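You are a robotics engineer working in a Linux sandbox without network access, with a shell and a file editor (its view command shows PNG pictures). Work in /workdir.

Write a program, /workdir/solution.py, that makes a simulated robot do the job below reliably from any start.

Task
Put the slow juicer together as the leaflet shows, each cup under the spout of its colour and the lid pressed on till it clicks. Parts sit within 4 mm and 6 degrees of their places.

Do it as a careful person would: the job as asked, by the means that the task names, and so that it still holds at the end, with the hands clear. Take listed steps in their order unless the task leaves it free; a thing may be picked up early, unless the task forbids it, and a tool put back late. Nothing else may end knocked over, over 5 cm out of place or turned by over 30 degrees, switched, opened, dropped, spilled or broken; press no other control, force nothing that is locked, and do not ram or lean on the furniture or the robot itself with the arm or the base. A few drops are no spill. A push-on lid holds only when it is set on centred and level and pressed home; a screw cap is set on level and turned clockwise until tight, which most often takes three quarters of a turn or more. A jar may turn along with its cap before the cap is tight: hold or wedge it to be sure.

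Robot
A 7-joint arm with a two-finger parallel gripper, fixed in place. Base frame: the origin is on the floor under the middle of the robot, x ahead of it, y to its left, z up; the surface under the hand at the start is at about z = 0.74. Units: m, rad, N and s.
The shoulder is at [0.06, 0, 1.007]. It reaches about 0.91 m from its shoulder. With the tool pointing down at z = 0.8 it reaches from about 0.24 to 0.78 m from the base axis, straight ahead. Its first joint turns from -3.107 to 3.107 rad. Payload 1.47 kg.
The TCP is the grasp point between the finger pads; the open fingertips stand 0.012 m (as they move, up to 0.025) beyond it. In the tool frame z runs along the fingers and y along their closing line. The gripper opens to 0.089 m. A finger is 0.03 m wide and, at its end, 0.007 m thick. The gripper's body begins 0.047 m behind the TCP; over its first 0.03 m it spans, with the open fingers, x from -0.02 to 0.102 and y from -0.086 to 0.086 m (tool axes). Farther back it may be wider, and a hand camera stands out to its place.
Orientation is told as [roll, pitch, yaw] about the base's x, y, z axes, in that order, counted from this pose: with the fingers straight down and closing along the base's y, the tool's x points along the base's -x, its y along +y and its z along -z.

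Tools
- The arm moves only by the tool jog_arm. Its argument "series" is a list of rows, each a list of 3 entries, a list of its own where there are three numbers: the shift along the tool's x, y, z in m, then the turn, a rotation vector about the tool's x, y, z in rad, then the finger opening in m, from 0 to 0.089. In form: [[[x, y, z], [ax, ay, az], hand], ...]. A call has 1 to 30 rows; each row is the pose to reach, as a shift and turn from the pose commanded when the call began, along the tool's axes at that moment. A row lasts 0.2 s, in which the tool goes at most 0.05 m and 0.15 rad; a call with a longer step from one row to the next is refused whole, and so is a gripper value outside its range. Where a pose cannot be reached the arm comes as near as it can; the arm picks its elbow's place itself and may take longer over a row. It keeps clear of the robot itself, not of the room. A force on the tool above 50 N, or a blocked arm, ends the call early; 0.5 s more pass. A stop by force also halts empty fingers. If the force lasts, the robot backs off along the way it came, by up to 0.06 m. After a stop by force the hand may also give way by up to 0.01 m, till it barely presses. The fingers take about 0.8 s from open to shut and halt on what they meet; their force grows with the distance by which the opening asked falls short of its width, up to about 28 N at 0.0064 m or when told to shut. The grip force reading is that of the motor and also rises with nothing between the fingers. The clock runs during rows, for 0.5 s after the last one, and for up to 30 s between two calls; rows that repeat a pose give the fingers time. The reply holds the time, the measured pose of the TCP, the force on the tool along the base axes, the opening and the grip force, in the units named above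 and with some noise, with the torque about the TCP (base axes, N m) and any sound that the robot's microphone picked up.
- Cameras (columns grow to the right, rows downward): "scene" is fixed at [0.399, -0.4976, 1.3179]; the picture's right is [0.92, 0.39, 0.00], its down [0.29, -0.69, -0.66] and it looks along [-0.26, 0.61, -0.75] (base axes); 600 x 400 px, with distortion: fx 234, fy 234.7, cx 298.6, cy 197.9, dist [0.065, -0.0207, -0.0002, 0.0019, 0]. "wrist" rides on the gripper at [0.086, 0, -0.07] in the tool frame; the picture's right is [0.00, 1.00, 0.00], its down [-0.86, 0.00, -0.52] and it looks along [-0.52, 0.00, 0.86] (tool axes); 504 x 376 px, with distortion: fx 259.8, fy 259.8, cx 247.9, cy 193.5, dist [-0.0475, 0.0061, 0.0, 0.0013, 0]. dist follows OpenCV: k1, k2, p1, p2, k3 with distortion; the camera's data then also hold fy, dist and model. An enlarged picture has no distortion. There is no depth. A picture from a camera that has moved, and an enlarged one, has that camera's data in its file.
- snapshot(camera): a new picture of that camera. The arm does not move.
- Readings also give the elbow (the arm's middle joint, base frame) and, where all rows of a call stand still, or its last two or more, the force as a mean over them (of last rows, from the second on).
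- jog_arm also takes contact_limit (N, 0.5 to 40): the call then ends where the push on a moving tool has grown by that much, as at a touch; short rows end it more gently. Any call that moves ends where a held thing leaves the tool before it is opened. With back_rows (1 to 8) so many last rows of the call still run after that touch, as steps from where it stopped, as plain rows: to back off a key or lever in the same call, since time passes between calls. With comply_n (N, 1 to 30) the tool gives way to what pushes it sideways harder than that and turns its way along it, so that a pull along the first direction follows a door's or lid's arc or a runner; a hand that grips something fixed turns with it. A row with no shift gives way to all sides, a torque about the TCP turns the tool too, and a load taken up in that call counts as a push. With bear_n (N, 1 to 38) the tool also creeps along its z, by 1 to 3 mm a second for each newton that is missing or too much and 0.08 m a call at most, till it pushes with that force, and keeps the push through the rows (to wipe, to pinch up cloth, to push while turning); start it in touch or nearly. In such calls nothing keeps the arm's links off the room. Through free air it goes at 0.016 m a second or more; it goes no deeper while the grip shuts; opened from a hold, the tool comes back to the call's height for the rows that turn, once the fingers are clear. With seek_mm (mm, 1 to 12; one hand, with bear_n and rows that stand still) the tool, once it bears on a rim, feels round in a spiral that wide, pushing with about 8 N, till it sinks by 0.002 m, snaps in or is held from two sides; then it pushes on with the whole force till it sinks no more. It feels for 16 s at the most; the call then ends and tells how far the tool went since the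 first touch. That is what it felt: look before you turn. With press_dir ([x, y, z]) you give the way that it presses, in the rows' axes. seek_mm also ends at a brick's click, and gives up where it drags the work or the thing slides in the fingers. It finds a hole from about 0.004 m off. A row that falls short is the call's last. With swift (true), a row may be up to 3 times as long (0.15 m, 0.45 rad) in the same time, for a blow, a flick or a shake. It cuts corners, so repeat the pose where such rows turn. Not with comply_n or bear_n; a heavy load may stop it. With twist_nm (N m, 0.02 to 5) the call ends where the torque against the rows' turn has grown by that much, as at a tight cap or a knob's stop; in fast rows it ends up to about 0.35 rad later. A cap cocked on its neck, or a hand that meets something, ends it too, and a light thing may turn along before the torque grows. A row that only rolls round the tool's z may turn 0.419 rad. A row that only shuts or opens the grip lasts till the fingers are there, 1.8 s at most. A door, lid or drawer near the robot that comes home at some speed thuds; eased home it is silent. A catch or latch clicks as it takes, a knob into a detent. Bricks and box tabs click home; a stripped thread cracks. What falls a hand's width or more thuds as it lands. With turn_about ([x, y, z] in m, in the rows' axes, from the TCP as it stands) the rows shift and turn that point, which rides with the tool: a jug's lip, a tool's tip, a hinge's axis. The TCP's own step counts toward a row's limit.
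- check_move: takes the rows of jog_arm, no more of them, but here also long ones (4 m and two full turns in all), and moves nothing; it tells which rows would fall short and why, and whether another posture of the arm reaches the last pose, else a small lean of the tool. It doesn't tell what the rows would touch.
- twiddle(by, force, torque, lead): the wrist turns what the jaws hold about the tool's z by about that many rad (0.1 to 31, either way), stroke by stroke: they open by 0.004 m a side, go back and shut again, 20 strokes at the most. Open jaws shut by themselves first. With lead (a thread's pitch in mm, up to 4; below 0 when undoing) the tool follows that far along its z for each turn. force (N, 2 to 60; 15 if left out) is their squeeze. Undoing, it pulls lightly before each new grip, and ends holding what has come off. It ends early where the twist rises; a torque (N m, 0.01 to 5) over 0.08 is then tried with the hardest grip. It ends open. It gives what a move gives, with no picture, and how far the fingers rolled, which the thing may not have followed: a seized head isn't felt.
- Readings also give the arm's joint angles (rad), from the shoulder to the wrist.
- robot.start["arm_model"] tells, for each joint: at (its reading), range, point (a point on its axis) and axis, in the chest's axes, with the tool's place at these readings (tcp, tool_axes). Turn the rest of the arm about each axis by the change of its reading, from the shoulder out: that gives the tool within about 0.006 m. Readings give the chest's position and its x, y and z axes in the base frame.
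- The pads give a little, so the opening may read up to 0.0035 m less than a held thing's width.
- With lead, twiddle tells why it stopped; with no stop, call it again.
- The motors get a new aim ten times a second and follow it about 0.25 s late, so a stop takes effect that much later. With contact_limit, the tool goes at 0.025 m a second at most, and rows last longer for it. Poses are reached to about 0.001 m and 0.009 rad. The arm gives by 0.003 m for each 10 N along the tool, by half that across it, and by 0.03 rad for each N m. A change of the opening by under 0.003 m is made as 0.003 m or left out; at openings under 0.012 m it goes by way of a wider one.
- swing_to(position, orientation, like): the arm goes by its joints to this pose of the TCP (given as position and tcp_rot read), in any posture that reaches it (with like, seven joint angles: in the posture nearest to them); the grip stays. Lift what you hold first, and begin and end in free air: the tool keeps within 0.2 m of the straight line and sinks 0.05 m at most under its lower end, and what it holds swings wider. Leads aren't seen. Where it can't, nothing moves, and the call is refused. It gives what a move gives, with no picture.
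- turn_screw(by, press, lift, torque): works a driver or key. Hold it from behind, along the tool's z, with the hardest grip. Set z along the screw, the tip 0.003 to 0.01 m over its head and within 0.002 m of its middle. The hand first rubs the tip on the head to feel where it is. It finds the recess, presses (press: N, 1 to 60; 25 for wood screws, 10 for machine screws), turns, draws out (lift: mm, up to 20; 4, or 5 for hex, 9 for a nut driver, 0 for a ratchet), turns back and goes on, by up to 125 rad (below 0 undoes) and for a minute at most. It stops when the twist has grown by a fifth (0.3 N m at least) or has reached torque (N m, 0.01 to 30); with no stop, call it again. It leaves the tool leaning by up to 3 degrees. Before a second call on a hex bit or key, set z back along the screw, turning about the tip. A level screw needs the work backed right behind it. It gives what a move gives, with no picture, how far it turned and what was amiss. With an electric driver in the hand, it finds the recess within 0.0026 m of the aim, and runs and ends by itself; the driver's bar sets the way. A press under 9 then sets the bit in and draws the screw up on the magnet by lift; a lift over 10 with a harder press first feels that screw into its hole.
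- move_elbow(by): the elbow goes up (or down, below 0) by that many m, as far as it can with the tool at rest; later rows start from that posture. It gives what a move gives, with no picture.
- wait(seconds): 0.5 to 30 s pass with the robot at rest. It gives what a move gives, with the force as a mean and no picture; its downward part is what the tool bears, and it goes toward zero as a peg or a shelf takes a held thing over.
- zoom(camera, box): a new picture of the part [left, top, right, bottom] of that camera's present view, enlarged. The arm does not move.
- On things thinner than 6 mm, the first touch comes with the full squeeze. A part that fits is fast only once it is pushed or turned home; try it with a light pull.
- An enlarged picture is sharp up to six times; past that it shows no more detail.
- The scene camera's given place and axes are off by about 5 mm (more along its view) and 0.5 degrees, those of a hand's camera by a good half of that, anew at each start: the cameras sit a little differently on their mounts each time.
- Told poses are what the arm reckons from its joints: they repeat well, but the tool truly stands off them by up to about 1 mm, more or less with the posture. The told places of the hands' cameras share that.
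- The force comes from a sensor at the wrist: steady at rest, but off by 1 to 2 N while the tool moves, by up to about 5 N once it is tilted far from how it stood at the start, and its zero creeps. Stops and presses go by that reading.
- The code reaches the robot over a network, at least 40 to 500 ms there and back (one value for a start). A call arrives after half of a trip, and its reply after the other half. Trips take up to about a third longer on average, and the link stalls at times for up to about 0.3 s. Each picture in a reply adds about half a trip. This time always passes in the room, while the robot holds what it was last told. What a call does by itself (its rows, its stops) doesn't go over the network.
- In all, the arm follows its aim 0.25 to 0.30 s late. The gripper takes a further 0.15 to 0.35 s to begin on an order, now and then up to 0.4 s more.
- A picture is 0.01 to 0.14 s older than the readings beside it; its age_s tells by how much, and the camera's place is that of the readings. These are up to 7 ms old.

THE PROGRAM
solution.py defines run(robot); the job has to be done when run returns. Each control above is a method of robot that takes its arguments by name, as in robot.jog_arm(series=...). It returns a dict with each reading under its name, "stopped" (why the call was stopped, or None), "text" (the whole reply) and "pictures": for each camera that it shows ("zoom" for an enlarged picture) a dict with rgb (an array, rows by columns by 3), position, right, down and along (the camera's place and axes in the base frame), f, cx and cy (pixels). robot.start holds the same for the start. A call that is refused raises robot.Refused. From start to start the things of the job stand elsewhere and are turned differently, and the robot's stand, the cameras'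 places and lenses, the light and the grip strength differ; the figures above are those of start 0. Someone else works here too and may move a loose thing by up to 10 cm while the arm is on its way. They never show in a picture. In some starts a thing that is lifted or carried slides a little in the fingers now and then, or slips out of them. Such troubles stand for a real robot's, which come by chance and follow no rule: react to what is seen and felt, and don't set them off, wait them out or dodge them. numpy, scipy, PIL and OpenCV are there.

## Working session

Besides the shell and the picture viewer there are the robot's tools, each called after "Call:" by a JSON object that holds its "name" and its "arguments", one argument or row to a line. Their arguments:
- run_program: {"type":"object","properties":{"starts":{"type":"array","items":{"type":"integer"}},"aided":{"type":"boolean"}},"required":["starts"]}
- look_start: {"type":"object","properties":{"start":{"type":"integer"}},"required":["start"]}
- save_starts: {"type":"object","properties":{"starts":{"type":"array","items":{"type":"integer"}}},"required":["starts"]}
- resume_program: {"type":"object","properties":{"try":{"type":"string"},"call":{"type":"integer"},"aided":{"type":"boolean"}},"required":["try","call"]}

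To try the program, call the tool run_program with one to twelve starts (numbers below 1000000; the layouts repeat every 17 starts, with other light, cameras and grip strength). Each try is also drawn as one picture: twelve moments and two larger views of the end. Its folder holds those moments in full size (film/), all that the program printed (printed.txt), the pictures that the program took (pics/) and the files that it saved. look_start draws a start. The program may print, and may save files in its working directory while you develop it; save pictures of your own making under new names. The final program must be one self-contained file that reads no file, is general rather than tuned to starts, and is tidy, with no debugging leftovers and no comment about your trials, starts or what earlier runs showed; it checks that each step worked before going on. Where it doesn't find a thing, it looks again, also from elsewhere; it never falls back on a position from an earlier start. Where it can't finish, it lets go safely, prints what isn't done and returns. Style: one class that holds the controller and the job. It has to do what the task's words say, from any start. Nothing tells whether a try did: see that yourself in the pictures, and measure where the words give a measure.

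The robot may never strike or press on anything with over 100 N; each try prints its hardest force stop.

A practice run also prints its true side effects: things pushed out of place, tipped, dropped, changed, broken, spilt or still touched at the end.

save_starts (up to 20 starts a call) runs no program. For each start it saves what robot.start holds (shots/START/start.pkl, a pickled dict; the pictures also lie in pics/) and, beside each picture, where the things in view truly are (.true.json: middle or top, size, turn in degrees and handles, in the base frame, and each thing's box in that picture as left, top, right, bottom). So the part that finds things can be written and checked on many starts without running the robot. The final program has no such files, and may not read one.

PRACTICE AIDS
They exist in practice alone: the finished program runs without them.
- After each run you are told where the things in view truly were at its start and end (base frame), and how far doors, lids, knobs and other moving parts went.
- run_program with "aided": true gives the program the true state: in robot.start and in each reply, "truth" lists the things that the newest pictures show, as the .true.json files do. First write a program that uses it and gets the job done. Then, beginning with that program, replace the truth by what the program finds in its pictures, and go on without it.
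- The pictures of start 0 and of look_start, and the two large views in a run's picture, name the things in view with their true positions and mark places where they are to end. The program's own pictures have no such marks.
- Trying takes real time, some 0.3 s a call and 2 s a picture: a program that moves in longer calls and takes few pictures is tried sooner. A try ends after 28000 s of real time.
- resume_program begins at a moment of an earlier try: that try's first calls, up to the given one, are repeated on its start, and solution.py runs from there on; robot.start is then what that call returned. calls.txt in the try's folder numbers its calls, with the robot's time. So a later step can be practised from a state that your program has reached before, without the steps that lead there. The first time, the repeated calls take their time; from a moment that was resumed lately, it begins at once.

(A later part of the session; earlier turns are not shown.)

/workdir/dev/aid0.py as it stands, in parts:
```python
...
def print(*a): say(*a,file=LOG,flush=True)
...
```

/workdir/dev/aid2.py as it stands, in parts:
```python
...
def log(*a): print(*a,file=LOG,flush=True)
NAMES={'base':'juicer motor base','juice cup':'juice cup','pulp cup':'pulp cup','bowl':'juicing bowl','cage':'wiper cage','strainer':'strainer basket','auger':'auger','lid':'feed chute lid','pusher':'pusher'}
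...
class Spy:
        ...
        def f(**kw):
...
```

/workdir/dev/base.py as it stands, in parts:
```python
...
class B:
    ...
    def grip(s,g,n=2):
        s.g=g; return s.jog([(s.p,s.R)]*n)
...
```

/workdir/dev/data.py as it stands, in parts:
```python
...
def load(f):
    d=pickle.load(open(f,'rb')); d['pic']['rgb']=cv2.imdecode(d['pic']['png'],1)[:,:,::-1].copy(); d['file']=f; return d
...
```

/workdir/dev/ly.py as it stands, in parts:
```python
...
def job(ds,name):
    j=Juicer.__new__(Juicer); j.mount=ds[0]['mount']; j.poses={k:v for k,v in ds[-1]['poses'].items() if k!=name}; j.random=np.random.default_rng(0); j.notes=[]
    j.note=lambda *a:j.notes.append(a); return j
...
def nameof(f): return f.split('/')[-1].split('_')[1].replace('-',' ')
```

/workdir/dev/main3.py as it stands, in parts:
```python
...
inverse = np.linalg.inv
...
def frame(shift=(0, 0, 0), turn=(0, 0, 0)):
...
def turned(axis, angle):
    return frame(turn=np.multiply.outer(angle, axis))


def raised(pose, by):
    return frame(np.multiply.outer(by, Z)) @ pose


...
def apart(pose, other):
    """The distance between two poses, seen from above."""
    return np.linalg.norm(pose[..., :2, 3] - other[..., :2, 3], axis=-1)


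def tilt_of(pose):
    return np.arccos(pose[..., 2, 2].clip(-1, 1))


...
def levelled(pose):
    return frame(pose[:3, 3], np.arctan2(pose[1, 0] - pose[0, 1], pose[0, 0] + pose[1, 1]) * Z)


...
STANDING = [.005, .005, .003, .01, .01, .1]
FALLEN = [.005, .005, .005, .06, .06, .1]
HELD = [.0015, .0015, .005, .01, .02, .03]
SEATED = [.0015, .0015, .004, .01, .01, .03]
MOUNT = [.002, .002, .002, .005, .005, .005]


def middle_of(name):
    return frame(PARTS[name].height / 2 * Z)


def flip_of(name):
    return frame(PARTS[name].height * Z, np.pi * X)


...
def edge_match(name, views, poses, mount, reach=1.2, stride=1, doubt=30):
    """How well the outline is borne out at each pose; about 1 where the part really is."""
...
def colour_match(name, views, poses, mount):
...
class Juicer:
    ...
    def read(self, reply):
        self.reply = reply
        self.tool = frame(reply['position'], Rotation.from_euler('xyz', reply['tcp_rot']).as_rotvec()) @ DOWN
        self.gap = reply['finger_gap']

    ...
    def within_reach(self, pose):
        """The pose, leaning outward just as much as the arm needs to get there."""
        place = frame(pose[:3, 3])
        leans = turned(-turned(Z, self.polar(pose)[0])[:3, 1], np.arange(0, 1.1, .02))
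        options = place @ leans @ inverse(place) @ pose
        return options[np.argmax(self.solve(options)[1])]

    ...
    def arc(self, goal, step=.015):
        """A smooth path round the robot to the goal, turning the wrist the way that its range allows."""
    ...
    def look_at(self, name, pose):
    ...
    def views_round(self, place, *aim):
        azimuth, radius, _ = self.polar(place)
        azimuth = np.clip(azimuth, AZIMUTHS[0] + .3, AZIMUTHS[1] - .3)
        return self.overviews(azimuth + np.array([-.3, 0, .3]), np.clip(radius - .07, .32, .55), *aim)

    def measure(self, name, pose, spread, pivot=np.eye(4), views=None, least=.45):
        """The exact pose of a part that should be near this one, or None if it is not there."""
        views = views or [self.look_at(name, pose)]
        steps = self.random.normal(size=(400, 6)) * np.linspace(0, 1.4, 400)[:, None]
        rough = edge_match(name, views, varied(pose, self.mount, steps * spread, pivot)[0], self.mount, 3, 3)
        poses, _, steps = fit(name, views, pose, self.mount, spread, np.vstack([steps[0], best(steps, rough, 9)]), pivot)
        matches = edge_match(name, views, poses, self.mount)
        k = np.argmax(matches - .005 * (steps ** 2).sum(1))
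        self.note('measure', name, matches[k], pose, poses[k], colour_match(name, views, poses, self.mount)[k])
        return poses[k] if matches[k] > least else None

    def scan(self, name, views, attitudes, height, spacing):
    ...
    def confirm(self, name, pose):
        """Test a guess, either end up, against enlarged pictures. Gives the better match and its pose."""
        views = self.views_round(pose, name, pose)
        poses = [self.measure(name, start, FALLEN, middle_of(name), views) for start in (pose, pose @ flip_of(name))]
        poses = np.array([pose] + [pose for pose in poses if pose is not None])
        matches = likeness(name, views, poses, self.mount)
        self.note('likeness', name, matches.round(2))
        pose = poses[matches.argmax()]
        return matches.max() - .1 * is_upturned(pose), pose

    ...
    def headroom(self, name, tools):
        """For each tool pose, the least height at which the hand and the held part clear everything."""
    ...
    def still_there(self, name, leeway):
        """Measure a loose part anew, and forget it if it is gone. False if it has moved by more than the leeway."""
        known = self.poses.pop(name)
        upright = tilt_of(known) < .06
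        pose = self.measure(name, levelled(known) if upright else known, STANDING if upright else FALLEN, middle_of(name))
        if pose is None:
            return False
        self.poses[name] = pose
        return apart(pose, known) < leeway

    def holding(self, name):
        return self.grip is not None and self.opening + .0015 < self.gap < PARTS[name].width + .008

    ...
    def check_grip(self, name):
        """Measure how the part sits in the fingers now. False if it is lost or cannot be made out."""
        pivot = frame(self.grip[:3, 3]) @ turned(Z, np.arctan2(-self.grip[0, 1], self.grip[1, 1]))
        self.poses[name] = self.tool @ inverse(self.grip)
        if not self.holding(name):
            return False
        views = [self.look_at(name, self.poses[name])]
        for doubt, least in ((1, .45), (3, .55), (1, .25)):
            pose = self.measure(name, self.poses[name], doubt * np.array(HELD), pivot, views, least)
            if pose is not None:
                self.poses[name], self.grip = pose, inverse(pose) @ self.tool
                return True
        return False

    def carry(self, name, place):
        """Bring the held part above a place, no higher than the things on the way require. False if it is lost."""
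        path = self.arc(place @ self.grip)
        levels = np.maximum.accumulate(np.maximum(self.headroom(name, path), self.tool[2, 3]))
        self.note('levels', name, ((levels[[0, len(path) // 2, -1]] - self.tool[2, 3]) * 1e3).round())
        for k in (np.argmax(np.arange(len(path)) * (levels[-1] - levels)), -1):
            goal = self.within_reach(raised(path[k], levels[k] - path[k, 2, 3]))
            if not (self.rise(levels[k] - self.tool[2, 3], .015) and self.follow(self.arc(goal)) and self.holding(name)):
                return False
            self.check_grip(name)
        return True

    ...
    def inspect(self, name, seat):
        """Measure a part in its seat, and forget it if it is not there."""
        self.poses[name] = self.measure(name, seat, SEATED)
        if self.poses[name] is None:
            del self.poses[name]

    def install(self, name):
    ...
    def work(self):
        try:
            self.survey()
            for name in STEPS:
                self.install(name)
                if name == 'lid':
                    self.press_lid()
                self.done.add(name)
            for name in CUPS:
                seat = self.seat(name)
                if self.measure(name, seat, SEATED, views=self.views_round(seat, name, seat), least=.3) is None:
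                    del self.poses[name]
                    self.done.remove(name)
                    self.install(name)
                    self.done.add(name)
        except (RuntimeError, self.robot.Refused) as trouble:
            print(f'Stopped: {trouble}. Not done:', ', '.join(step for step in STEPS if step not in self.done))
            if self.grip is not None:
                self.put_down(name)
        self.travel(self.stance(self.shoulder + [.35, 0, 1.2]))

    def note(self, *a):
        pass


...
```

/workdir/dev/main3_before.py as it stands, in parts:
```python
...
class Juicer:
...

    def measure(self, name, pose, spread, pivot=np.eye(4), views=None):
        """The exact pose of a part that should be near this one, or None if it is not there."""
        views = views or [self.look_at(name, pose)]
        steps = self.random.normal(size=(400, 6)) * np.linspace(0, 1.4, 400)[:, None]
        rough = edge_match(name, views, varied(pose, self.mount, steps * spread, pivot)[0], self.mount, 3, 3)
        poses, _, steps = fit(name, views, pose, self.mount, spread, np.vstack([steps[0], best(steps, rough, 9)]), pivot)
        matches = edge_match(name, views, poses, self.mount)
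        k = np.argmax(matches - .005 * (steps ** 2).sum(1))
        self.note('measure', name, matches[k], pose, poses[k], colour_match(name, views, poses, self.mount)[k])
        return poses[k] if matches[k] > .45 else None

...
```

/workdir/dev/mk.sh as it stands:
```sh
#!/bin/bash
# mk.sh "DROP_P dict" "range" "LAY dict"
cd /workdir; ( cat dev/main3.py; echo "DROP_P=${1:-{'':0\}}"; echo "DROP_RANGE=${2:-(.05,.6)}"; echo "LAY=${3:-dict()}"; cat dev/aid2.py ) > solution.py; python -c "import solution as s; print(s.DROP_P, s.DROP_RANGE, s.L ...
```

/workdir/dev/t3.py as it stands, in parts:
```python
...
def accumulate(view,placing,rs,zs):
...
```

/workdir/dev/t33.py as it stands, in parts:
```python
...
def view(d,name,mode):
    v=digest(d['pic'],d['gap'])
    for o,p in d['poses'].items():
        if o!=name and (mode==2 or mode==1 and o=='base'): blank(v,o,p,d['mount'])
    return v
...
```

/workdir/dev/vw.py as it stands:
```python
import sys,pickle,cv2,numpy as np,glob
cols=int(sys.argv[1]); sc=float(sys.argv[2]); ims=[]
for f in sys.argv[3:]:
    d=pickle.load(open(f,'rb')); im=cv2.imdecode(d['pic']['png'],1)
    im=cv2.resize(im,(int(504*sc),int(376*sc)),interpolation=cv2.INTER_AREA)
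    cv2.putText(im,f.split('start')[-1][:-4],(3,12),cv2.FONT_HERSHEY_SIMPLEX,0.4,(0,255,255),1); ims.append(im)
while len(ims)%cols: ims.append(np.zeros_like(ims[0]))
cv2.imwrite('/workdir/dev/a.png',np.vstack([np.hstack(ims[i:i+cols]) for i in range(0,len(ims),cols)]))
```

```bash
cd /workdir/dev; python - <<'EOF'
s=open('main3.py').read()
def rep(a,b):
    global s
    assert s.count(a)==1,(s.count(a),a)
    s=s.replace(a,b)
rep('''views=None, least=.45):
        """The exact pose of a part that should be near this one, or None if it is not there."""''','''views=None):
        """Fit a part that should be near this pose. Gives how well it matches, and its exact pose."""''')
rep('''        self.note('measure', name, matches[k], pose, poses[k], colour_match(name, views, poses, self.mount)[k])
        return poses[k] if matches[k] > least else None
''','''        if name == 'cage' and self.grip is None:
            # One edge of a post looks like the other, so every turn is tried.
            poses = poses[k] @ turned(Z, np.radians(range(-30, 30)))
            matches = edge_match(name, views, poses, self.mount)
            k = matches.argmax()
        self.note('measure', name, matches[k], pose, poses[k], colour_match(name, views, poses, self.mount)[k])
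        return matches[k], poses[k]
''')
rep('''        poses = [self.measure(name, start, FALLEN, middle_of(name), views) for start in (pose, pose @ flip_of(name))]
        poses = np.array([pose] + [pose for pose in poses if pose is not None])
''','''        starts = pose, pose @ flip_of(name)
        poses = np.array([self.measure(name, start, FALLEN, middle_of(name), views)[1] for start in starts])
''')
rep('''        pose = self.measure(name, levelled(known) if upright else known, STANDING if upright else FALLEN, middle_of(name))
        if pose is None:
            return False
        self.poses[name] = pose
        return apart(pose, known) < leeway
''','''        start, spread = (levelled(known), STANDING) if tilt_of(known) < .06 else (known, FALLEN)
        match, pose = self.measure(name, start, spread, middle_of(name))
        if match < PRESENT:
            return False
        self.poses[name] = pose
        return apart(pose, known) < leeway
''')
rep('''        upright = tilt_of(known) < .06
''','')
a=s.index("        pivot = frame(self.grip[:3, 3]) @"); b=s.index("    def carry(self")
s=s[:a]+'''        if not self.holding(name):
            return False
        pivot = frame(self.grip[:3, 3]) @ turned(Z, np.arctan2(-self.grip[0, 1], self.grip[1, 1]))
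        expected = self.poses[name] = self.tool @ inverse(self.grip)
        views = [self.look_at(name, expected)]
        match, pose = self.measure(name, expected, HELD, pivot, views)
        if match < .8:
            wider, slid = self.measure(name, expected, SLID, pivot, views)
            if wider > max(match + .15, PRESENT):
                match, pose = wider, slid
        if match < .25:
            return False
        self.poses[name], self.grip = pose, inverse(pose) @ self.tool
        return True

'''+s[b:]
rep('''SEATED = [''','''SLID = [.004, .003, .02, .02, .15, .05]
SEATED = [''')
rep('''MOUNT = [.002, .002, .002, .005, .005, .005]
''','''MOUNT = [.002, .002, .002, .005, .005, .005]

# The least match at which a part counts as being where it was looked for.
PRESENT = .45
''')
a=s.index("        path = self.arc(place @ self.grip)"); b=s.index("            goal = self.within_reach(raised(path[k]")
s=s[:a]+'''        for leg in range(3):
            path = self.arc(place @ self.grip)
            levels = np.maximum.accumulate(np.maximum(self.headroom(name, path), self.tool[2, 3]))
            k = (0, np.argmax(np.arange(len(path)) * (levels[-1] - levels)), -1)[leg]
'''+s[b:]
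rep('''        """Bring the held part above a place, no higher than the things on the way require. False if it is lost."""''',
'''        """Lift the held part, take it along low as far as the way is free, then over the rest to above a place.
        False if it is lost."""''')
rep('''        self.poses[name] = self.measure(name, seat, SEATED)
        if self.poses[name] is None:
            del self.poses[name]
''','''        match, self.poses[name] = self.measure(name, seat, SEATED)
        if match < PRESENT:
            del self.poses[name]
''')
rep("views=self.views_round(seat, name, seat), least=.3) is None:","views=self.views_round(seat, name, seat))[0] < .3:")
open('main3.py','w').write(s)
EOF
cat > t34.py <<'EOF'
from t33 import *
def cage(f):
    d=load(f); t=d['truth'].get('wiper cage')
    if not t or t['tilt']>3: return None
    j=job([d],'cage'); j.grip=None; P=frame(t['centre'],np.radians(t['yaw']+np.random.default_rng(len(f)+int(f.split('/')[-1][1:4])).uniform(-25,25))*Z)@inverse(middle_of('cage'))
    q,p=j.measure('cage',P,STANDING,middle_of('cage'),[view(d,'cage',2)])
    return f[8:],round(float(q),2),round((np.degrees(np.arctan2(p[1,0],p[0,0]))-t['yaw']+30)%60-30,1)
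def held(f):
    d=load(f); name=nameof(f); t=d['truth'].get(NAMES[name])
    if not t: return None
    j=job([d],name); j.grip=d['grip']; j.tool=d['tool']; j.holding=lambda n:True; j.look_at=lambda n,p:view(d,name,1)
    e0=np.linalg.norm((j.tool@inverse(j.grip)@middle_of(name))[:3,3]-t['centre'])*1e3
    ok=j.check_grip(name); return f[8:],ok,[round(float(n[2]),2) for n in j.notes],round(e0),round(np.linalg.norm((j.poses[name]@middle_of(name))[:3,3]-t['centre'])*1e3),t['tilt']
if __name__=='__main__':
    cv2.setNumThreads(1); G=lambda p:sorted(glob.glob(f'../runs/02[4-9]*/v*_{p}.pkl')+glob.glob(f'../runs/03*/v*_{p}.pkl'))
    with Pool(2) as p:
        R=[x for x in p.map(cage,G('cage_stillthere')+G('cage_isseated'),4) if x]; print(len(R),[r for r in R if abs(r[2])>2.5])
        R=[x for x in p.map(held,G('*_checkgrip'),4) if x]; print(len(R),'wide',sum(len(r[2])>1 for r in R))
        for r in R:
            if r[3]>7 or r[4]>4 or not r[1]: print(*r)
EOF
time python t34.py
```

```text
153 [('029_start135/v101_cage_stillthere.pkl', 1.12, np.float64(-29.6))]
1275 wide 223
024_start124/v118_bowl_checkgrip.pkl True [0.95] 8 1 1
024_start124/v121_bowl_checkgrip.pkl True [0.59, 0.66] 1 5 0
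024_start124/v126_bowl_checkgrip.pkl True [0.6, 0.65] 1 5 0
026_start132/v548_bowl_checkgrip.pkl True [0.5, 0.51] 10 2 0
026_start132/v555_bowl_checkgrip.pkl True [0.51, 0.55] 10 1 1
026_start134/v045_juice-cup_checkgrip.pkl True [0.58, 1.13] 17 1 3
026_start134/v046_juice-cup_checkgrip.pkl True [0.58, 1.12] 17 1 3
026_start139/v037_juice-cup_checkgrip.pkl True [0.99] 8 2 2
026_start140/v091_bowl_checkgrip.pkl True [0.77, 0.74] 12 3 0
028_start133/v141_cage_checkgrip.pkl True [0.89] 8 2 75
029_start132/v097_bowl_checkgrip.pkl True [0.41, 0.43] 10 3 1
029_start132/v098_bowl_checkgrip.pkl True [0.46, 0.51] 10 3 1
029_start132/v108_bowl_checkgrip.pkl True [0.56, 0.57] 9 1 0
029_start132/v130_bowl_checkgrip.pkl True [0.48, 0.52] 14 1 1
029_start132/v150_bowl_checkgrip.pkl True [0.42, 0.46] 13 1 1
029_start132/v151_bowl_checkgrip.pkl True [0.43, 0.48] 13 1 1
029_start132/v156_bowl_checkgrip.pkl True [0.33, 0.35] 46 45 1
029_start132/v170_cage_checkgrip.pkl True [1.14] 8 1 11
029_start132/v210_cage_checkgrip.pkl True [0.85] 2 7 176
029_start135/v144_cage_checkgrip.pkl True [0.71, 0.84] 8 3 106
029_start135/v181_cage_checkgrip.pkl True [0.76, 1.3] 8 1 173
031_start137/v092_bowl_checkgrip.pkl True [0.56, 0.57] 1 5 1
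031_start141/v037_juice-cup_checkgrip.pkl True [1.34] 12 2 0
031_start142/v215_lid_checkgrip.pkl True [0.5, 0.64] 37 34 1
031_start142/v218_lid_checkgrip.pkl False [0.2, 0.29] 43 43 28
031_start142/v220_lid_checkgrip.pkl False [0.19, 0.31] 44 44 29
031_start142/v223_lid_checkgrip.pkl False [0.2, 0.31] 44 44 28
031_start142/v226_lid_checkgrip.pkl True [0.44, 0.8] 36 6 21
real	1m38.778s
user	3m5.015s
sys	0m8.426s
```

```bash
cd /workdir/dev; sed -i 's/max(match + .15, PRESENT)/max(match + .11, PRESENT)/' main3.py; cat > t35.py <<'EOF'
from t34 import *
cv2.setNumThreads(1)
for sl in ([.004,.003,.02,.02,.15,.05],[.003,.002,.02,.02,.3,.05],[.006,.002,.025,.01,.25,.03]):
    M.SLID=sl; print(sl)
    for f in ['031_start142/v215','031_start142/v218','031_start142/v220','031_start142/v226','026_start134/v045','029_start135/v181']:
        print('  ',*held(glob.glob('../runs/'+f+'*')[0])[1:],end=';')
    print()
EOF
python t35.py; python vw.py 3 .8 ../runs/031_start142/v21[158]* 
```

```text
[0.004, 0.003, 0.02, 0.02, 0.15, 0.05]
   True [0.5, 0.64] 37 18 1;   False [0.2, 0.29] 43 43 28;   False [0.19, 0.31] 44 44 29;   True [0.44, 0.8] 36 6 21;   True [0.58, 1.13] 17 1 3;   True [0.76, 1.3] 8 1 173;
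[0.003, 0.002, 0.02, 0.02, 0.3, 0.05]
   True [0.5, 0.62] 37 18 1;   False [0.2, 0.33] 43 43 28;   False [0.19, 0.28] 44 44 29;   True [0.44, 0.73] 36 4 21;   True [0.58, 1.09] 17 1 3;   True [0.76, 1.05] 8 1 173;
[0.006, 0.002, 0.025, 0.01, 0.25, 0.03]
   True [0.5, 0.57] 37 34 1;   False [0.2, 0.3] 43 43 28;   False [0.19, 0.27] 44 44 29;   True [0.44, 0.76] 36 3 21;   True [0.58, 1.15] 17 1 3;   True [0.76, 1.05] 8 1 173;
```

View /workdir/dev/a.png

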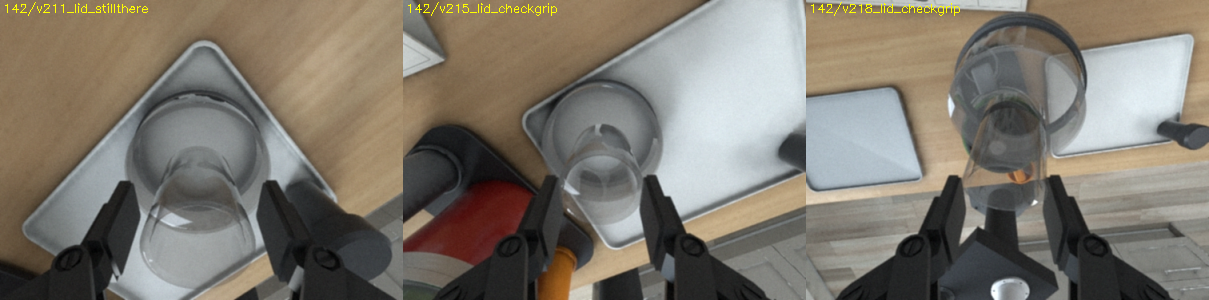

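```bash
cd /workdir/dev; sed -i 's/wider, slid = self.measure(name, expected, SLID, pivot, views)/wider, slid = self.measure(name, raised(expected, -.018), SLID, pivot, views)/' main3.py; cat > t35.py <<'EOF'
from t34 import *
cv2.setNumThreads(1)
for sl in ([.004,.003,.02,.02,.15,.05],[.003,.002,.015,.01,.2,.03],[.003,.001,.015,.005,.1,.02],[.002,.001,.02,.005,.15,.02]):
    M.SLID=sl; print(sl)
    for f in ['031_start142/v215','031_start142/v218','031_start142/v220','031_start142/v226','026_start134/v045','029_start135/v181','029_start135/v144']:
        print('  ',*held(glob.glob('../runs/'+f+'*')[0])[2:],end=';')
    print()
EOF
python t35.py
```

```text
[0.004, 0.003, 0.02, 0.02, 0.15, 0.05]
   [0.5, 0.73] 37 1 1;   [0.2, 0.38] 43 43 28;   [0.19, 0.32] 44 44 29;   [0.44, 0.8] 36 5 21;   [0.58, 1.13] 17 1 3;   [0.76, 1.15] 8 2 173;   [0.71, 0.5] 8 3 106;
[0.003, 0.002, 0.015, 0.01, 0.2, 0.03]
   [0.5, 0.64] 37 2 1;   [0.2, 0.3] 43 43 28;   [0.19, 0.32] 44 44 29;   [0.44, 0.74] 36 4 21;   [0.58, 1.1] 17 1 3;   [0.76, 1.04] 8 1 173;   [0.71, 0.38] 8 3 106;
[0.003, 0.001, 0.015, 0.005, 0.1, 0.02]
   [0.5, 0.69] 37 3 1;   [0.2, 0.25] 43 43 28;   [0.19, 0.26] 44 44 29;   [0.44, 0.58] 36 12 21;   [0.58, 0.67] 17 14 3;   [0.76, 0.89] 8 2 173;   [0.71, 0.38] 8 3 106;
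[0.002, 0.001, 0.02, 0.005, 0.15, 0.02]
   [0.5, 0.64] 37 18 1;   [0.2, 0.37] 43 43 28;   [0.19, 0.33] 44 44 29;   [0.44, 0.73] 36 4 21;   [0.58, 0.63] 17 14 3;   [0.76, 0.72] 8 7 173;   [0.71, 0.35] 8 3 106;
```

```bash
cd /workdir; dev/mk.sh; rm -rf runs/00* runs/01[0-3]_* 2>/dev/null; cat > dev/fin.py <<'EOF'
import re,glob,sys,numpy as np
for f in sum([sorted(glob.glob(f'/workdir/runs/{a}*/log.txt')) for a in sys.argv[1:]],[]):
    T={m[1]:(np.array(eval(m[2])),float(m[3]),float(m[4])) for m in re.finditer(r'END (.*?) (\[.*?\]) (\S+) (\S+)',open(f).read())}
    if not T: print(f,'no END'); continue
    b,y,_=T['juicer motor base']; u=np.array([np.cos(np.radians(y)),np.sin(np.radians(y)),0]); o=[]
    for n,x,z,fo in [('juice cup',.102,.799,0),('pulp cup',-.102,.799,0),('juicing bowl',0,.904,360),('wiper cage',0,.913,60),('strainer basket',0,.92,0),('auger',0,.928,60),('feed chute lid',0,.985,0),('pusher',0,1.026,0)]:
        c,yy,t=T[n]; e=np.linalg.norm(c-(np.r_[b[:2],z]+x*u))*1e3; r=(yy-y+fo/2)%fo-fo/2 if fo else 0
        if e>2.4 or abs(r)>2.5 or t>1: o.append(f'{n}: {e:.1f}mm {r:.0f}deg tilt{t:.0f}')
    print(f[14:26],*o,sep=' | ')
EOF
python dev/fin.py 031
```

```text
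{'': 0} (0.05, 0.6) {}
031_start131
031_start132 | wiper cage: 1.0mm 13deg tilt0
031_start134
031_start135 | wiper cage: 2.0mm -4deg tilt0
031_start136 | wiper cage: 2.8mm 0deg tilt0
031_start137
031_start138
031_start139
031_start140
031_start141
031_start142
031_start143
```

Call:
{"name": "run_program", "arguments": {
  "starts": [144,145,146,147,148,149,150,151,152,153,154,155],
  "aided": true
}}

```text
start 144: the program ran to its end; ended at 768 s after 385 calls; force stops 0; side effects: none; picture: runs/032_start144/film.png
truly, at the start (base frame, m): juicer motor base middle [0.548, 0.16, 0.823], turned -90.0 degrees; juice cup middle [0.417, 0.031, 0.787], turned 87.0 degrees; pulp cup middle [0.405, 0.292, 0.787], turned 50.0 degrees; juicing bowl middle [0.546, 0.44, 0.774], turned -90.0 degrees; wiper cage middle [0.454, 0.566, 0.779], turned -90.0 degrees; strainer basket middle [0.553, -0.087, 0.786], turned -173.0 degrees; auger middle [0.455, -0.163, 0.79], turned -91.0 degrees; pusher middle [0.438, -0.263, 0.789], turned -91.0 degrees; feed chute lid middle [0.556, -0.248, 0.807], turned -91.0 degrees; white drying tray middle [0.517, -0.176, 0.746], turned -91.0 degrees
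truly, at the end (base frame, m): juicer motor base middle [0.548, 0.16, 0.823], turned -90.0 degrees; juice cup middle [0.548, 0.059, 0.799], turned 7.0 degrees; pulp cup middle [0.547, 0.262, 0.799], turned -133.0 degrees; juicing bowl middle [0.548, 0.16, 0.904], turned -90.0 degrees; wiper cage middle [0.549, 0.16, 0.913], turned -150.0 degrees; strainer basket middle [0.548, 0.161, 0.92], turned -147.0 degrees; auger middle [0.548, 0.161, 0.928], turned -29.0 degrees; pusher middle [0.547, 0.161, 1.026], turned -40.0 degrees; feed chute lid middle [0.548, 0.16, 0.985], turned -41.0 degrees

start 145: the program ran to its end; ended at 549 s after 341 calls; force stops 0; side effects: none; picture: runs/032_start145/film.png
truly, at the start (base frame, m): juicer motor base middle [0.421, 0.453, 0.823], turned 41.0 degrees; juice cup middle [0.435, 0.26, 0.787], turned -91.0 degrees; pulp cup middle [0.211, 0.537, 0.792], turned -45.0 degrees; juicing bowl middle [0.252, 0.662, 0.774], turned -45.0 degrees; wiper cage middle [0.098, 0.686, 0.779], turned -45.0 degrees; strainer basket middle [0.631, 0.294, 0.786], turned -45.0 degrees; auger middle [0.603, 0.161, 0.79], turned -45.0 degrees; pusher middle [0.663, 0.078, 0.789], turned -45.0 degrees; feed chute lid middle [0.735, 0.172, 0.807], turned -45.0 degrees
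truly, at the end (base frame, m): juicer motor base middle [0.421, 0.453, 0.823], turned 41.0 degrees; juice cup middle [0.497, 0.521, 0.799], turned -71.0 degrees; pulp cup middle [0.344, 0.386, 0.799], turned 36.0 degrees; juicing bowl middle [0.421, 0.454, 0.904], turned 41.0 degrees; wiper cage middle [0.42, 0.453, 0.913], turned -78.0 degrees; strainer basket middle [0.422, 0.453, 0.92], turned -14.0 degrees; auger middle [0.421, 0.454, 0.928], turned -20.0 degrees; pusher middle [0.421, 0.454, 1.026], turned 26.0 degrees; feed chute lid middle [0.421, 0.454, 0.985], turned 6.0 degrees

start 146: the program ran to its end; ended at 559 s after 284 calls; force stops 0; side effects: sj wiper on the floor; picture: runs/032_start146/film.png
truly, at the start (base frame, m): juicer motor base middle [0.32, 0.54, 0.823], turned 48.0 degrees; juice cup middle [0.339, 0.329, 0.787], turned -157.0 degrees; pulp cup middle [0.086, 0.594, 0.792], turned -115.0 degrees; juicing bowl middle [0.157, 0.703, 0.774], turned -49.0 degrees; wiper cage middle [0.005, 0.738, 0.779], turned -49.0 degrees; strainer basket middle [0.514, 0.342, 0.786], turned -45.0 degrees; auger middle [0.478, 0.24, 0.79], turned 35.0 degrees; pusher middle [0.547, 0.125, 0.789], turned -45.0 degrees; feed chute lid middle [0.619, 0.22, 0.807], turned -45.0 degrees; white drying tray middle [0.54, 0.243, 0.746], turned -45.0 degrees
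truly, at the end (base frame, m): juicer motor base middle [0.32, 0.54, 0.823], turned 48.0 degrees; juice cup middle [0.387, 0.616, 0.799], turned -159.0 degrees; pulp cup middle [0.25, 0.464, 0.799], turned -89.0 degrees; juicing bowl middle [0.319, 0.54, 0.904], turned 48.0 degrees; strainer basket middle [0.514, 0.342, 0.786], turned -45.0 degrees; auger middle [0.478, 0.24, 0.79], turned 35.0 degrees; pusher middle [0.547, 0.125, 0.789], turned -45.0 degrees; feed chute lid middle [0.619, 0.22, 0.807], turned -45.0 degrees
Stopped: the cage was not found. Not done: cage, strainer, auger, lid, pusher

start 147: the program ran to its end; ended at 556 s after 313 calls; force stops 0; side effects: none; picture: runs/032_start147/film.png
truly, at the start (base frame, m): juicer motor base middle [0.336, 0.436, 0.823], turned -47.0 degrees; juice cup middle [0.431, 0.223, 0.792], turned 161.0 degrees; pulp cup middle [0.148, 0.399, 0.787], turned 76.0 degrees; juicing bowl middle [0.146, 0.626, 0.774], turned -45.0 degrees; wiper cage middle [-0.008, 0.651, 0.779], turned -45.0 degrees; strainer basket middle [0.511, 0.286, 0.786], turned -47.0 degrees; auger middle [0.478, 0.153, 0.79], turned -47.0 degrees; pusher middle [0.534, 0.068, 0.789], turned -47.0 degrees; feed chute lid middle [0.61, 0.16, 0.807], turned -47.0 degrees; white drying tray middle [0.532, 0.186, 0.746], turned -47.0 degrees
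truly, at the end (base frame, m): juicer motor base middle [0.336, 0.436, 0.823], turned -47.0 degrees; juice cup middle [0.404, 0.361, 0.799], turned 53.0 degrees; pulp cup middle [0.266, 0.51, 0.799], turned 89.0 degrees; juicing bowl middle [0.335, 0.436, 0.904], turned -47.0 degrees; wiper cage middle [0.336, 0.435, 0.913], turned -105.0 degrees; strainer basket middle [0.336, 0.436, 0.92], turned -23.0 degrees; auger middle [0.336, 0.436, 0.928], turned 11.0 degrees; pusher middle [0.335, 0.436, 1.026], turned -5.0 degrees; feed chute lid middle [0.335, 0.436, 0.985], turned -15.0 degrees

start 148: the program ran to its end; ended at 728 s after 369 calls; force stops 0; side effects: none; picture: runs/032_start148/film.png
truly, at the start (base frame, m): juicer motor base middle [0.327, 0.42, 0.823], turned -128.0 degrees; juice cup middle [0.46, 0.223, 0.792], turned -58.0 degrees; pulp cup middle [0.086, 0.55, 0.792], turned -68.0 degrees; juicing bowl middle [0.162, 0.651, 0.774], turned -41.0 degrees; wiper cage middle [0.007, 0.665, 0.779], turned -41.0 degrees; strainer basket middle [0.548, 0.285, 0.786], turned 31.0 degrees; auger middle [0.517, 0.147, 0.79], turned -58.0 degrees; pusher middle [0.558, 0.053, 0.789], turned -58.0 degrees; feed chute lid middle [0.649, 0.129, 0.807], turned -58.0 degrees; white drying tray middle [0.577, 0.169, 0.746], turned -58.0 degrees
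truly, at the end (base frame, m): juicer motor base middle [0.327, 0.42, 0.823], turned -128.0 degrees; juice cup middle [0.264, 0.34, 0.799], turned 84.0 degrees; pulp cup middle [0.389, 0.5, 0.799], turned -65.0 degrees; juicing bowl middle [0.326, 0.42, 0.904], turned -128.0 degrees; wiper cage middle [0.325, 0.42, 0.913], turned -68.0 degrees; strainer basket middle [0.327, 0.42, 0.92], turned 54.0 degrees; auger middle [0.327, 0.421, 0.928], turned -8.0 degrees; pusher middle [0.326, 0.42, 1.026], turned 163.0 degrees; feed chute lid middle [0.326, 0.42, 0.985], turned -6.0 degrees

start 149: the program ran to its end; ended at 662 s after 383 calls; force stops 0; side effects: none; picture: runs/032_start149/film.png
truly, at the start (base frame, m): juicer motor base middle [0.42, 0.406, 0.823], turned 65.0 degrees; juice cup middle [0.476, 0.185, 0.792], turned -138.0 degrees; pulp cup middle [0.159, 0.499, 0.792], turned -52.0 degrees; juicing bowl middle [0.214, 0.618, 0.774], turned -52.0 degrees; wiper cage middle [0.064, 0.661, 0.779], turned -52.0 degrees; strainer basket middle [0.6, 0.289, 0.786], turned 6.0 degrees; auger middle [0.556, 0.14, 0.79], turned -43.0 degrees; pusher middle [0.619, 0.059, 0.789], turned -43.0 degrees; feed chute lid middle [0.688, 0.156, 0.807], turned -43.0 degrees; white drying tray middle [0.608, 0.176, 0.746], turned -43.0 degrees; slow juicer leaflet middle [0.582, 0.689, 0.873], turned -46.0 degrees
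truly, at the end (base frame, m): juicer motor base middle [0.42, 0.406, 0.823], turned 65.0 degrees; juice cup middle [0.462, 0.499, 0.799], turned -102.0 degrees; pulp cup middle [0.377, 0.313, 0.799], turned 154.0 degrees; juicing bowl middle [0.42, 0.405, 0.904], turned 65.0 degrees; wiper cage middle [0.42, 0.405, 0.913], turned -112.0 degrees; strainer basket middle [0.421, 0.406, 0.92], turned 22.0 degrees; auger middle [0.421, 0.406, 0.928], turned 6.0 degrees; pusher middle [0.42, 0.407, 1.026], turned -6.0 degrees; feed chute lid middle [0.42, 0.405, 0.985], turned -13.0 degrees

start 150: the program ran to its end; ended at 600 s after 376 calls; force stops 0; side effects: none; picture: runs/032_start150/film.png
truly, at the start (base frame, m): juicer motor base middle [0.328, 0.334, 0.823], turned 129.0 degrees; juice cup middle [0.465, 0.18, 0.792], turned -123.0 degrees; pulp cup middle [0.103, 0.489, 0.792], turned -90.0 degrees; juicing bowl middle [0.18, 0.587, 0.774], turned -47.0 degrees; wiper cage middle [0.026, 0.616, 0.779], turned -47.0 degrees; strainer basket middle [0.558, 0.237, 0.786], turned -43.0 degrees; auger middle [0.534, 0.103, 0.79], turned -43.0 degrees; pusher middle [0.597, 0.022, 0.789], turned -43.0 degrees; feed chute lid middle [0.666, 0.119, 0.807], turned -43.0 degrees; white drying tray middle [0.586, 0.139, 0.746], turned -43.0 degrees
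truly, at the end (base frame, m): juicer motor base middle [0.328, 0.334, 0.823], turned 129.0 degrees; juice cup middle [0.263, 0.413, 0.799], turned -93.0 degrees; pulp cup middle [0.392, 0.255, 0.799], turned 99.0 degrees; juicing bowl middle [0.327, 0.334, 0.904], turned 129.0 degrees; wiper cage middle [0.328, 0.335, 0.913], turned -169.0 degrees; strainer basket middle [0.328, 0.335, 0.92], turned -15.0 degrees; auger middle [0.328, 0.334, 0.928], turned 11.0 degrees; pusher middle [0.328, 0.335, 1.026], turned 11.0 degrees; feed chute lid middle [0.327, 0.334, 0.985], turned -4.0 degrees

start 151: the program ran to its end; ended at 487 s after 293 calls; force stops 0; side effects: none; picture: runs/032_start151/film.png
truly, at the start (base frame, m): juicer motor base middle [0.302, 0.523, 0.823], turned -120.0 degrees; juice cup middle [0.422, 0.317, 0.792], turned -56.0 degrees; pulp cup middle [0.105, 0.572, 0.792], turned -45.0 degrees; juicing bowl middle [0.146, 0.697, 0.774], turned -45.0 degrees; wiper cage middle [-0.008, 0.721, 0.779], turned -45.0 degrees; strainer basket middle [0.542, 0.361, 0.786], turned -142.0 degrees; auger middle [0.481, 0.243, 0.79], turned -56.0 degrees; pusher middle [0.5, 0.164, 0.789], turned -167.0 degrees; feed chute lid middle [0.613, 0.228, 0.807], turned -56.0 degrees
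truly, at the end (base frame, m): juicer motor base middle [0.302, 0.523, 0.823], turned -120.0 degrees; juice cup middle [0.25, 0.434, 0.799], turned -177.0 degrees; pulp cup middle [0.353, 0.611, 0.799], turned -76.0 degrees; juicing bowl middle [0.302, 0.523, 0.904], turned -120.0 degrees; wiper cage middle [0.302, 0.523, 0.913], turned -120.0 degrees; strainer basket middle [0.301, 0.523, 0.92], turned -114.0 degrees; auger middle [0.302, 0.522, 0.928], turned -62.0 degrees; pusher middle [0.302, 0.523, 1.026], turned -88.0 degrees; feed chute lid middle [0.302, 0.523, 0.985], turned -7.0 degrees

start 152: the program ran to its end; ended at 477 s after 291 calls; force stops 0; side effects: none; picture: runs/032_start152/film.png
truly, at the start (base frame, m): juicer motor base middle [0.698, 0.103, 0.823], turned -172.0 degrees; juice cup middle [0.621, -0.064, 0.792], turned -55.0 degrees; pulp cup middle [0.555, 0.249, 0.787], turned 29.0 degrees; juicing bowl middle [0.717, 0.389, 0.774], turned -90.0 degrees; wiper cage middle [0.625, 0.515, 0.779], turned -90.0 degrees; strainer basket middle [0.724, -0.086, 0.786], turned -93.0 degrees; auger middle [0.606, -0.155, 0.79], turned -93.0 degrees; pusher middle [0.585, -0.255, 0.789], turned -93.0 degrees; feed chute lid middle [0.704, -0.245, 0.807], turned -93.0 degrees; white drying tray middle [0.668, -0.171, 0.746], turned -93.0 degrees
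truly, at the end (base frame, m): juicer motor base middle [0.698, 0.103, 0.823], turned -172.0 degrees; juice cup middle [0.597, 0.09, 0.799], turned -17.0 degrees; pulp cup middle [0.799, 0.118, 0.799], turned 47.0 degrees; juicing bowl middle [0.698, 0.104, 0.904], turned -172.0 degrees; wiper cage middle [0.699, 0.105, 0.913], turned -174.0 degrees; strainer basket middle [0.698, 0.103, 0.92], turned -46.0 degrees; auger middle [0.698, 0.103, 0.928], turned -56.0 degrees; pusher middle [0.698, 0.104, 1.026], turned -86.0 degrees; feed chute lid middle [0.698, 0.104, 0.985], turned -45.0 degrees

start 153: the program ran to its end; ended at 509 s after 277 calls; force stops 0; side effects: none; picture: runs/032_start153/film.png
truly, at the start (base frame, m): juicer motor base middle [0.498, 0.16, 0.823], turned -90.0 degrees; juice cup middle [0.378, 0.033, 0.787], turned 112.0 degrees; pulp cup middle [0.379, 0.38, 0.792], turned -90.0 degrees; juicing bowl middle [0.496, 0.44, 0.774], turned -90.0 degrees; wiper cage middle [0.404, 0.566, 0.779], turned -90.0 degrees; strainer basket middle [0.505, -0.072, 0.786], turned -90.0 degrees; auger middle [0.391, -0.147, 0.79], turned -90.0 degrees; pusher middle [0.37, -0.261, 0.789], turned -24.0 degrees; feed chute lid middle [0.493, -0.232, 0.807], turned -90.0 degrees; white drying tray middle [0.453, -0.16, 0.746], turned -90.0 degrees
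truly, at the end (base frame, m): juicer motor base middle [0.498, 0.16, 0.823], turned -90.0 degrees; juice cup middle [0.497, 0.058, 0.799], turned 42.0 degrees; pulp cup middle [0.497, 0.262, 0.799], turned -111.0 degrees; juicing bowl middle [0.498, 0.16, 0.904], turned -91.0 degrees; wiper cage middle [0.498, 0.159, 0.913], turned -152.0 degrees; strainer basket middle [0.498, 0.16, 0.92], turned -70.0 degrees; auger middle [0.498, 0.16, 0.928], turned -32.0 degrees; pusher middle [0.498, 0.161, 1.026], turned 35.0 degrees; feed chute lid middle [0.498, 0.16, 0.985], turned -40.0 degrees

start 154: the program ran to its end; ended at 465 s after 283 calls; force stops 0; side effects: none; picture: runs/032_start154/film.png
truly, at the start (base frame, m): juicer motor base middle [0.345, 0.43, 0.823], turned -45.0 degrees; juice cup middle [0.318, 0.237, 0.787], turned -21.0 degrees; pulp cup middle [0.157, 0.417, 0.787], turned 36.0 degrees; juicing bowl middle [0.146, 0.626, 0.774], turned -45.0 degrees; wiper cage middle [-0.008, 0.651, 0.779], turned -45.0 degrees; strainer basket middle [0.536, 0.274, 0.786], turned -64.0 degrees; auger middle [0.501, 0.125, 0.79], turned -39.0 degrees; pusher middle [0.559, 0.05, 0.789], turned -97.0 degrees; feed chute lid middle [0.632, 0.15, 0.807], turned -39.0 degrees; slow juicer leaflet middle [0.579, 0.608, 0.873], turned -50.0 degrees; grey drying tray middle [0.087, 0.624, 0.746], turned -45.0 degrees
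truly, at the end (base frame, m): juicer motor base middle [0.345, 0.43, 0.823], turned -45.0 degrees; juice cup middle [0.417, 0.359, 0.799], turned -86.0 degrees; pulp cup middle [0.273, 0.502, 0.799], turned 111.0 degrees; juicing bowl middle [0.345, 0.43, 0.904], turned -46.0 degrees; wiper cage middle [0.346, 0.43, 0.913], turned -105.0 degrees; strainer basket middle [0.346, 0.43, 0.92], turned -39.0 degrees; auger middle [0.345, 0.43, 0.928], turned 16.0 degrees; pusher middle [0.345, 0.43, 1.026], turned -51.0 degrees; feed chute lid middle [0.345, 0.43, 0.985], turned 6.0 degrees

start 155: the program ran to its end; ended at 497 s after 282 calls; force stops 0; side effects: none; picture: runs/032_start155/film.png
truly, at the start (base frame, m): juicer motor base middle [0.391, 0.391, 0.823], turned -50.0 degrees; juice cup middle [0.367, 0.214, 0.787], turned 92.0 degrees; pulp cup middle [0.126, 0.469, 0.792], turned 52.0 degrees; juicing bowl middle [0.181, 0.591, 0.774], turned -45.0 degrees; wiper cage middle [0.027, 0.615, 0.779], turned -45.0 degrees; strainer basket middle [0.559, 0.22, 0.786], turned -42.0 degrees; auger middle [0.538, 0.085, 0.79], turned -42.0 degrees; pusher middle [0.603, 0.005, 0.789], turned -42.0 degrees; feed chute lid middle [0.67, 0.104, 0.807], turned -42.0 degrees; white drying tray middle [0.589, 0.122, 0.746], turned -42.0 degrees
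truly, at the end (base frame, m): juicer motor base middle [0.391, 0.391, 0.823], turned -50.0 degrees; juice cup middle [0.456, 0.313, 0.799], turned 22.0 degrees; pulp cup middle [0.324, 0.468, 0.799], turned 121.0 degrees; juicing bowl middle [0.39, 0.39, 0.904], turned -50.0 degrees; wiper cage middle [0.391, 0.389, 0.913], turned -112.0 degrees; strainer basket middle [0.391, 0.391, 0.92], turned -22.0 degrees; auger middle [0.391, 0.391, 0.928], turned 12.0 degrees; pusher middle [0.389, 0.391, 1.026], turned 8.0 degrees; feed chute lid middle [0.39, 0.39, 0.985], turned -2.0 degrees
```

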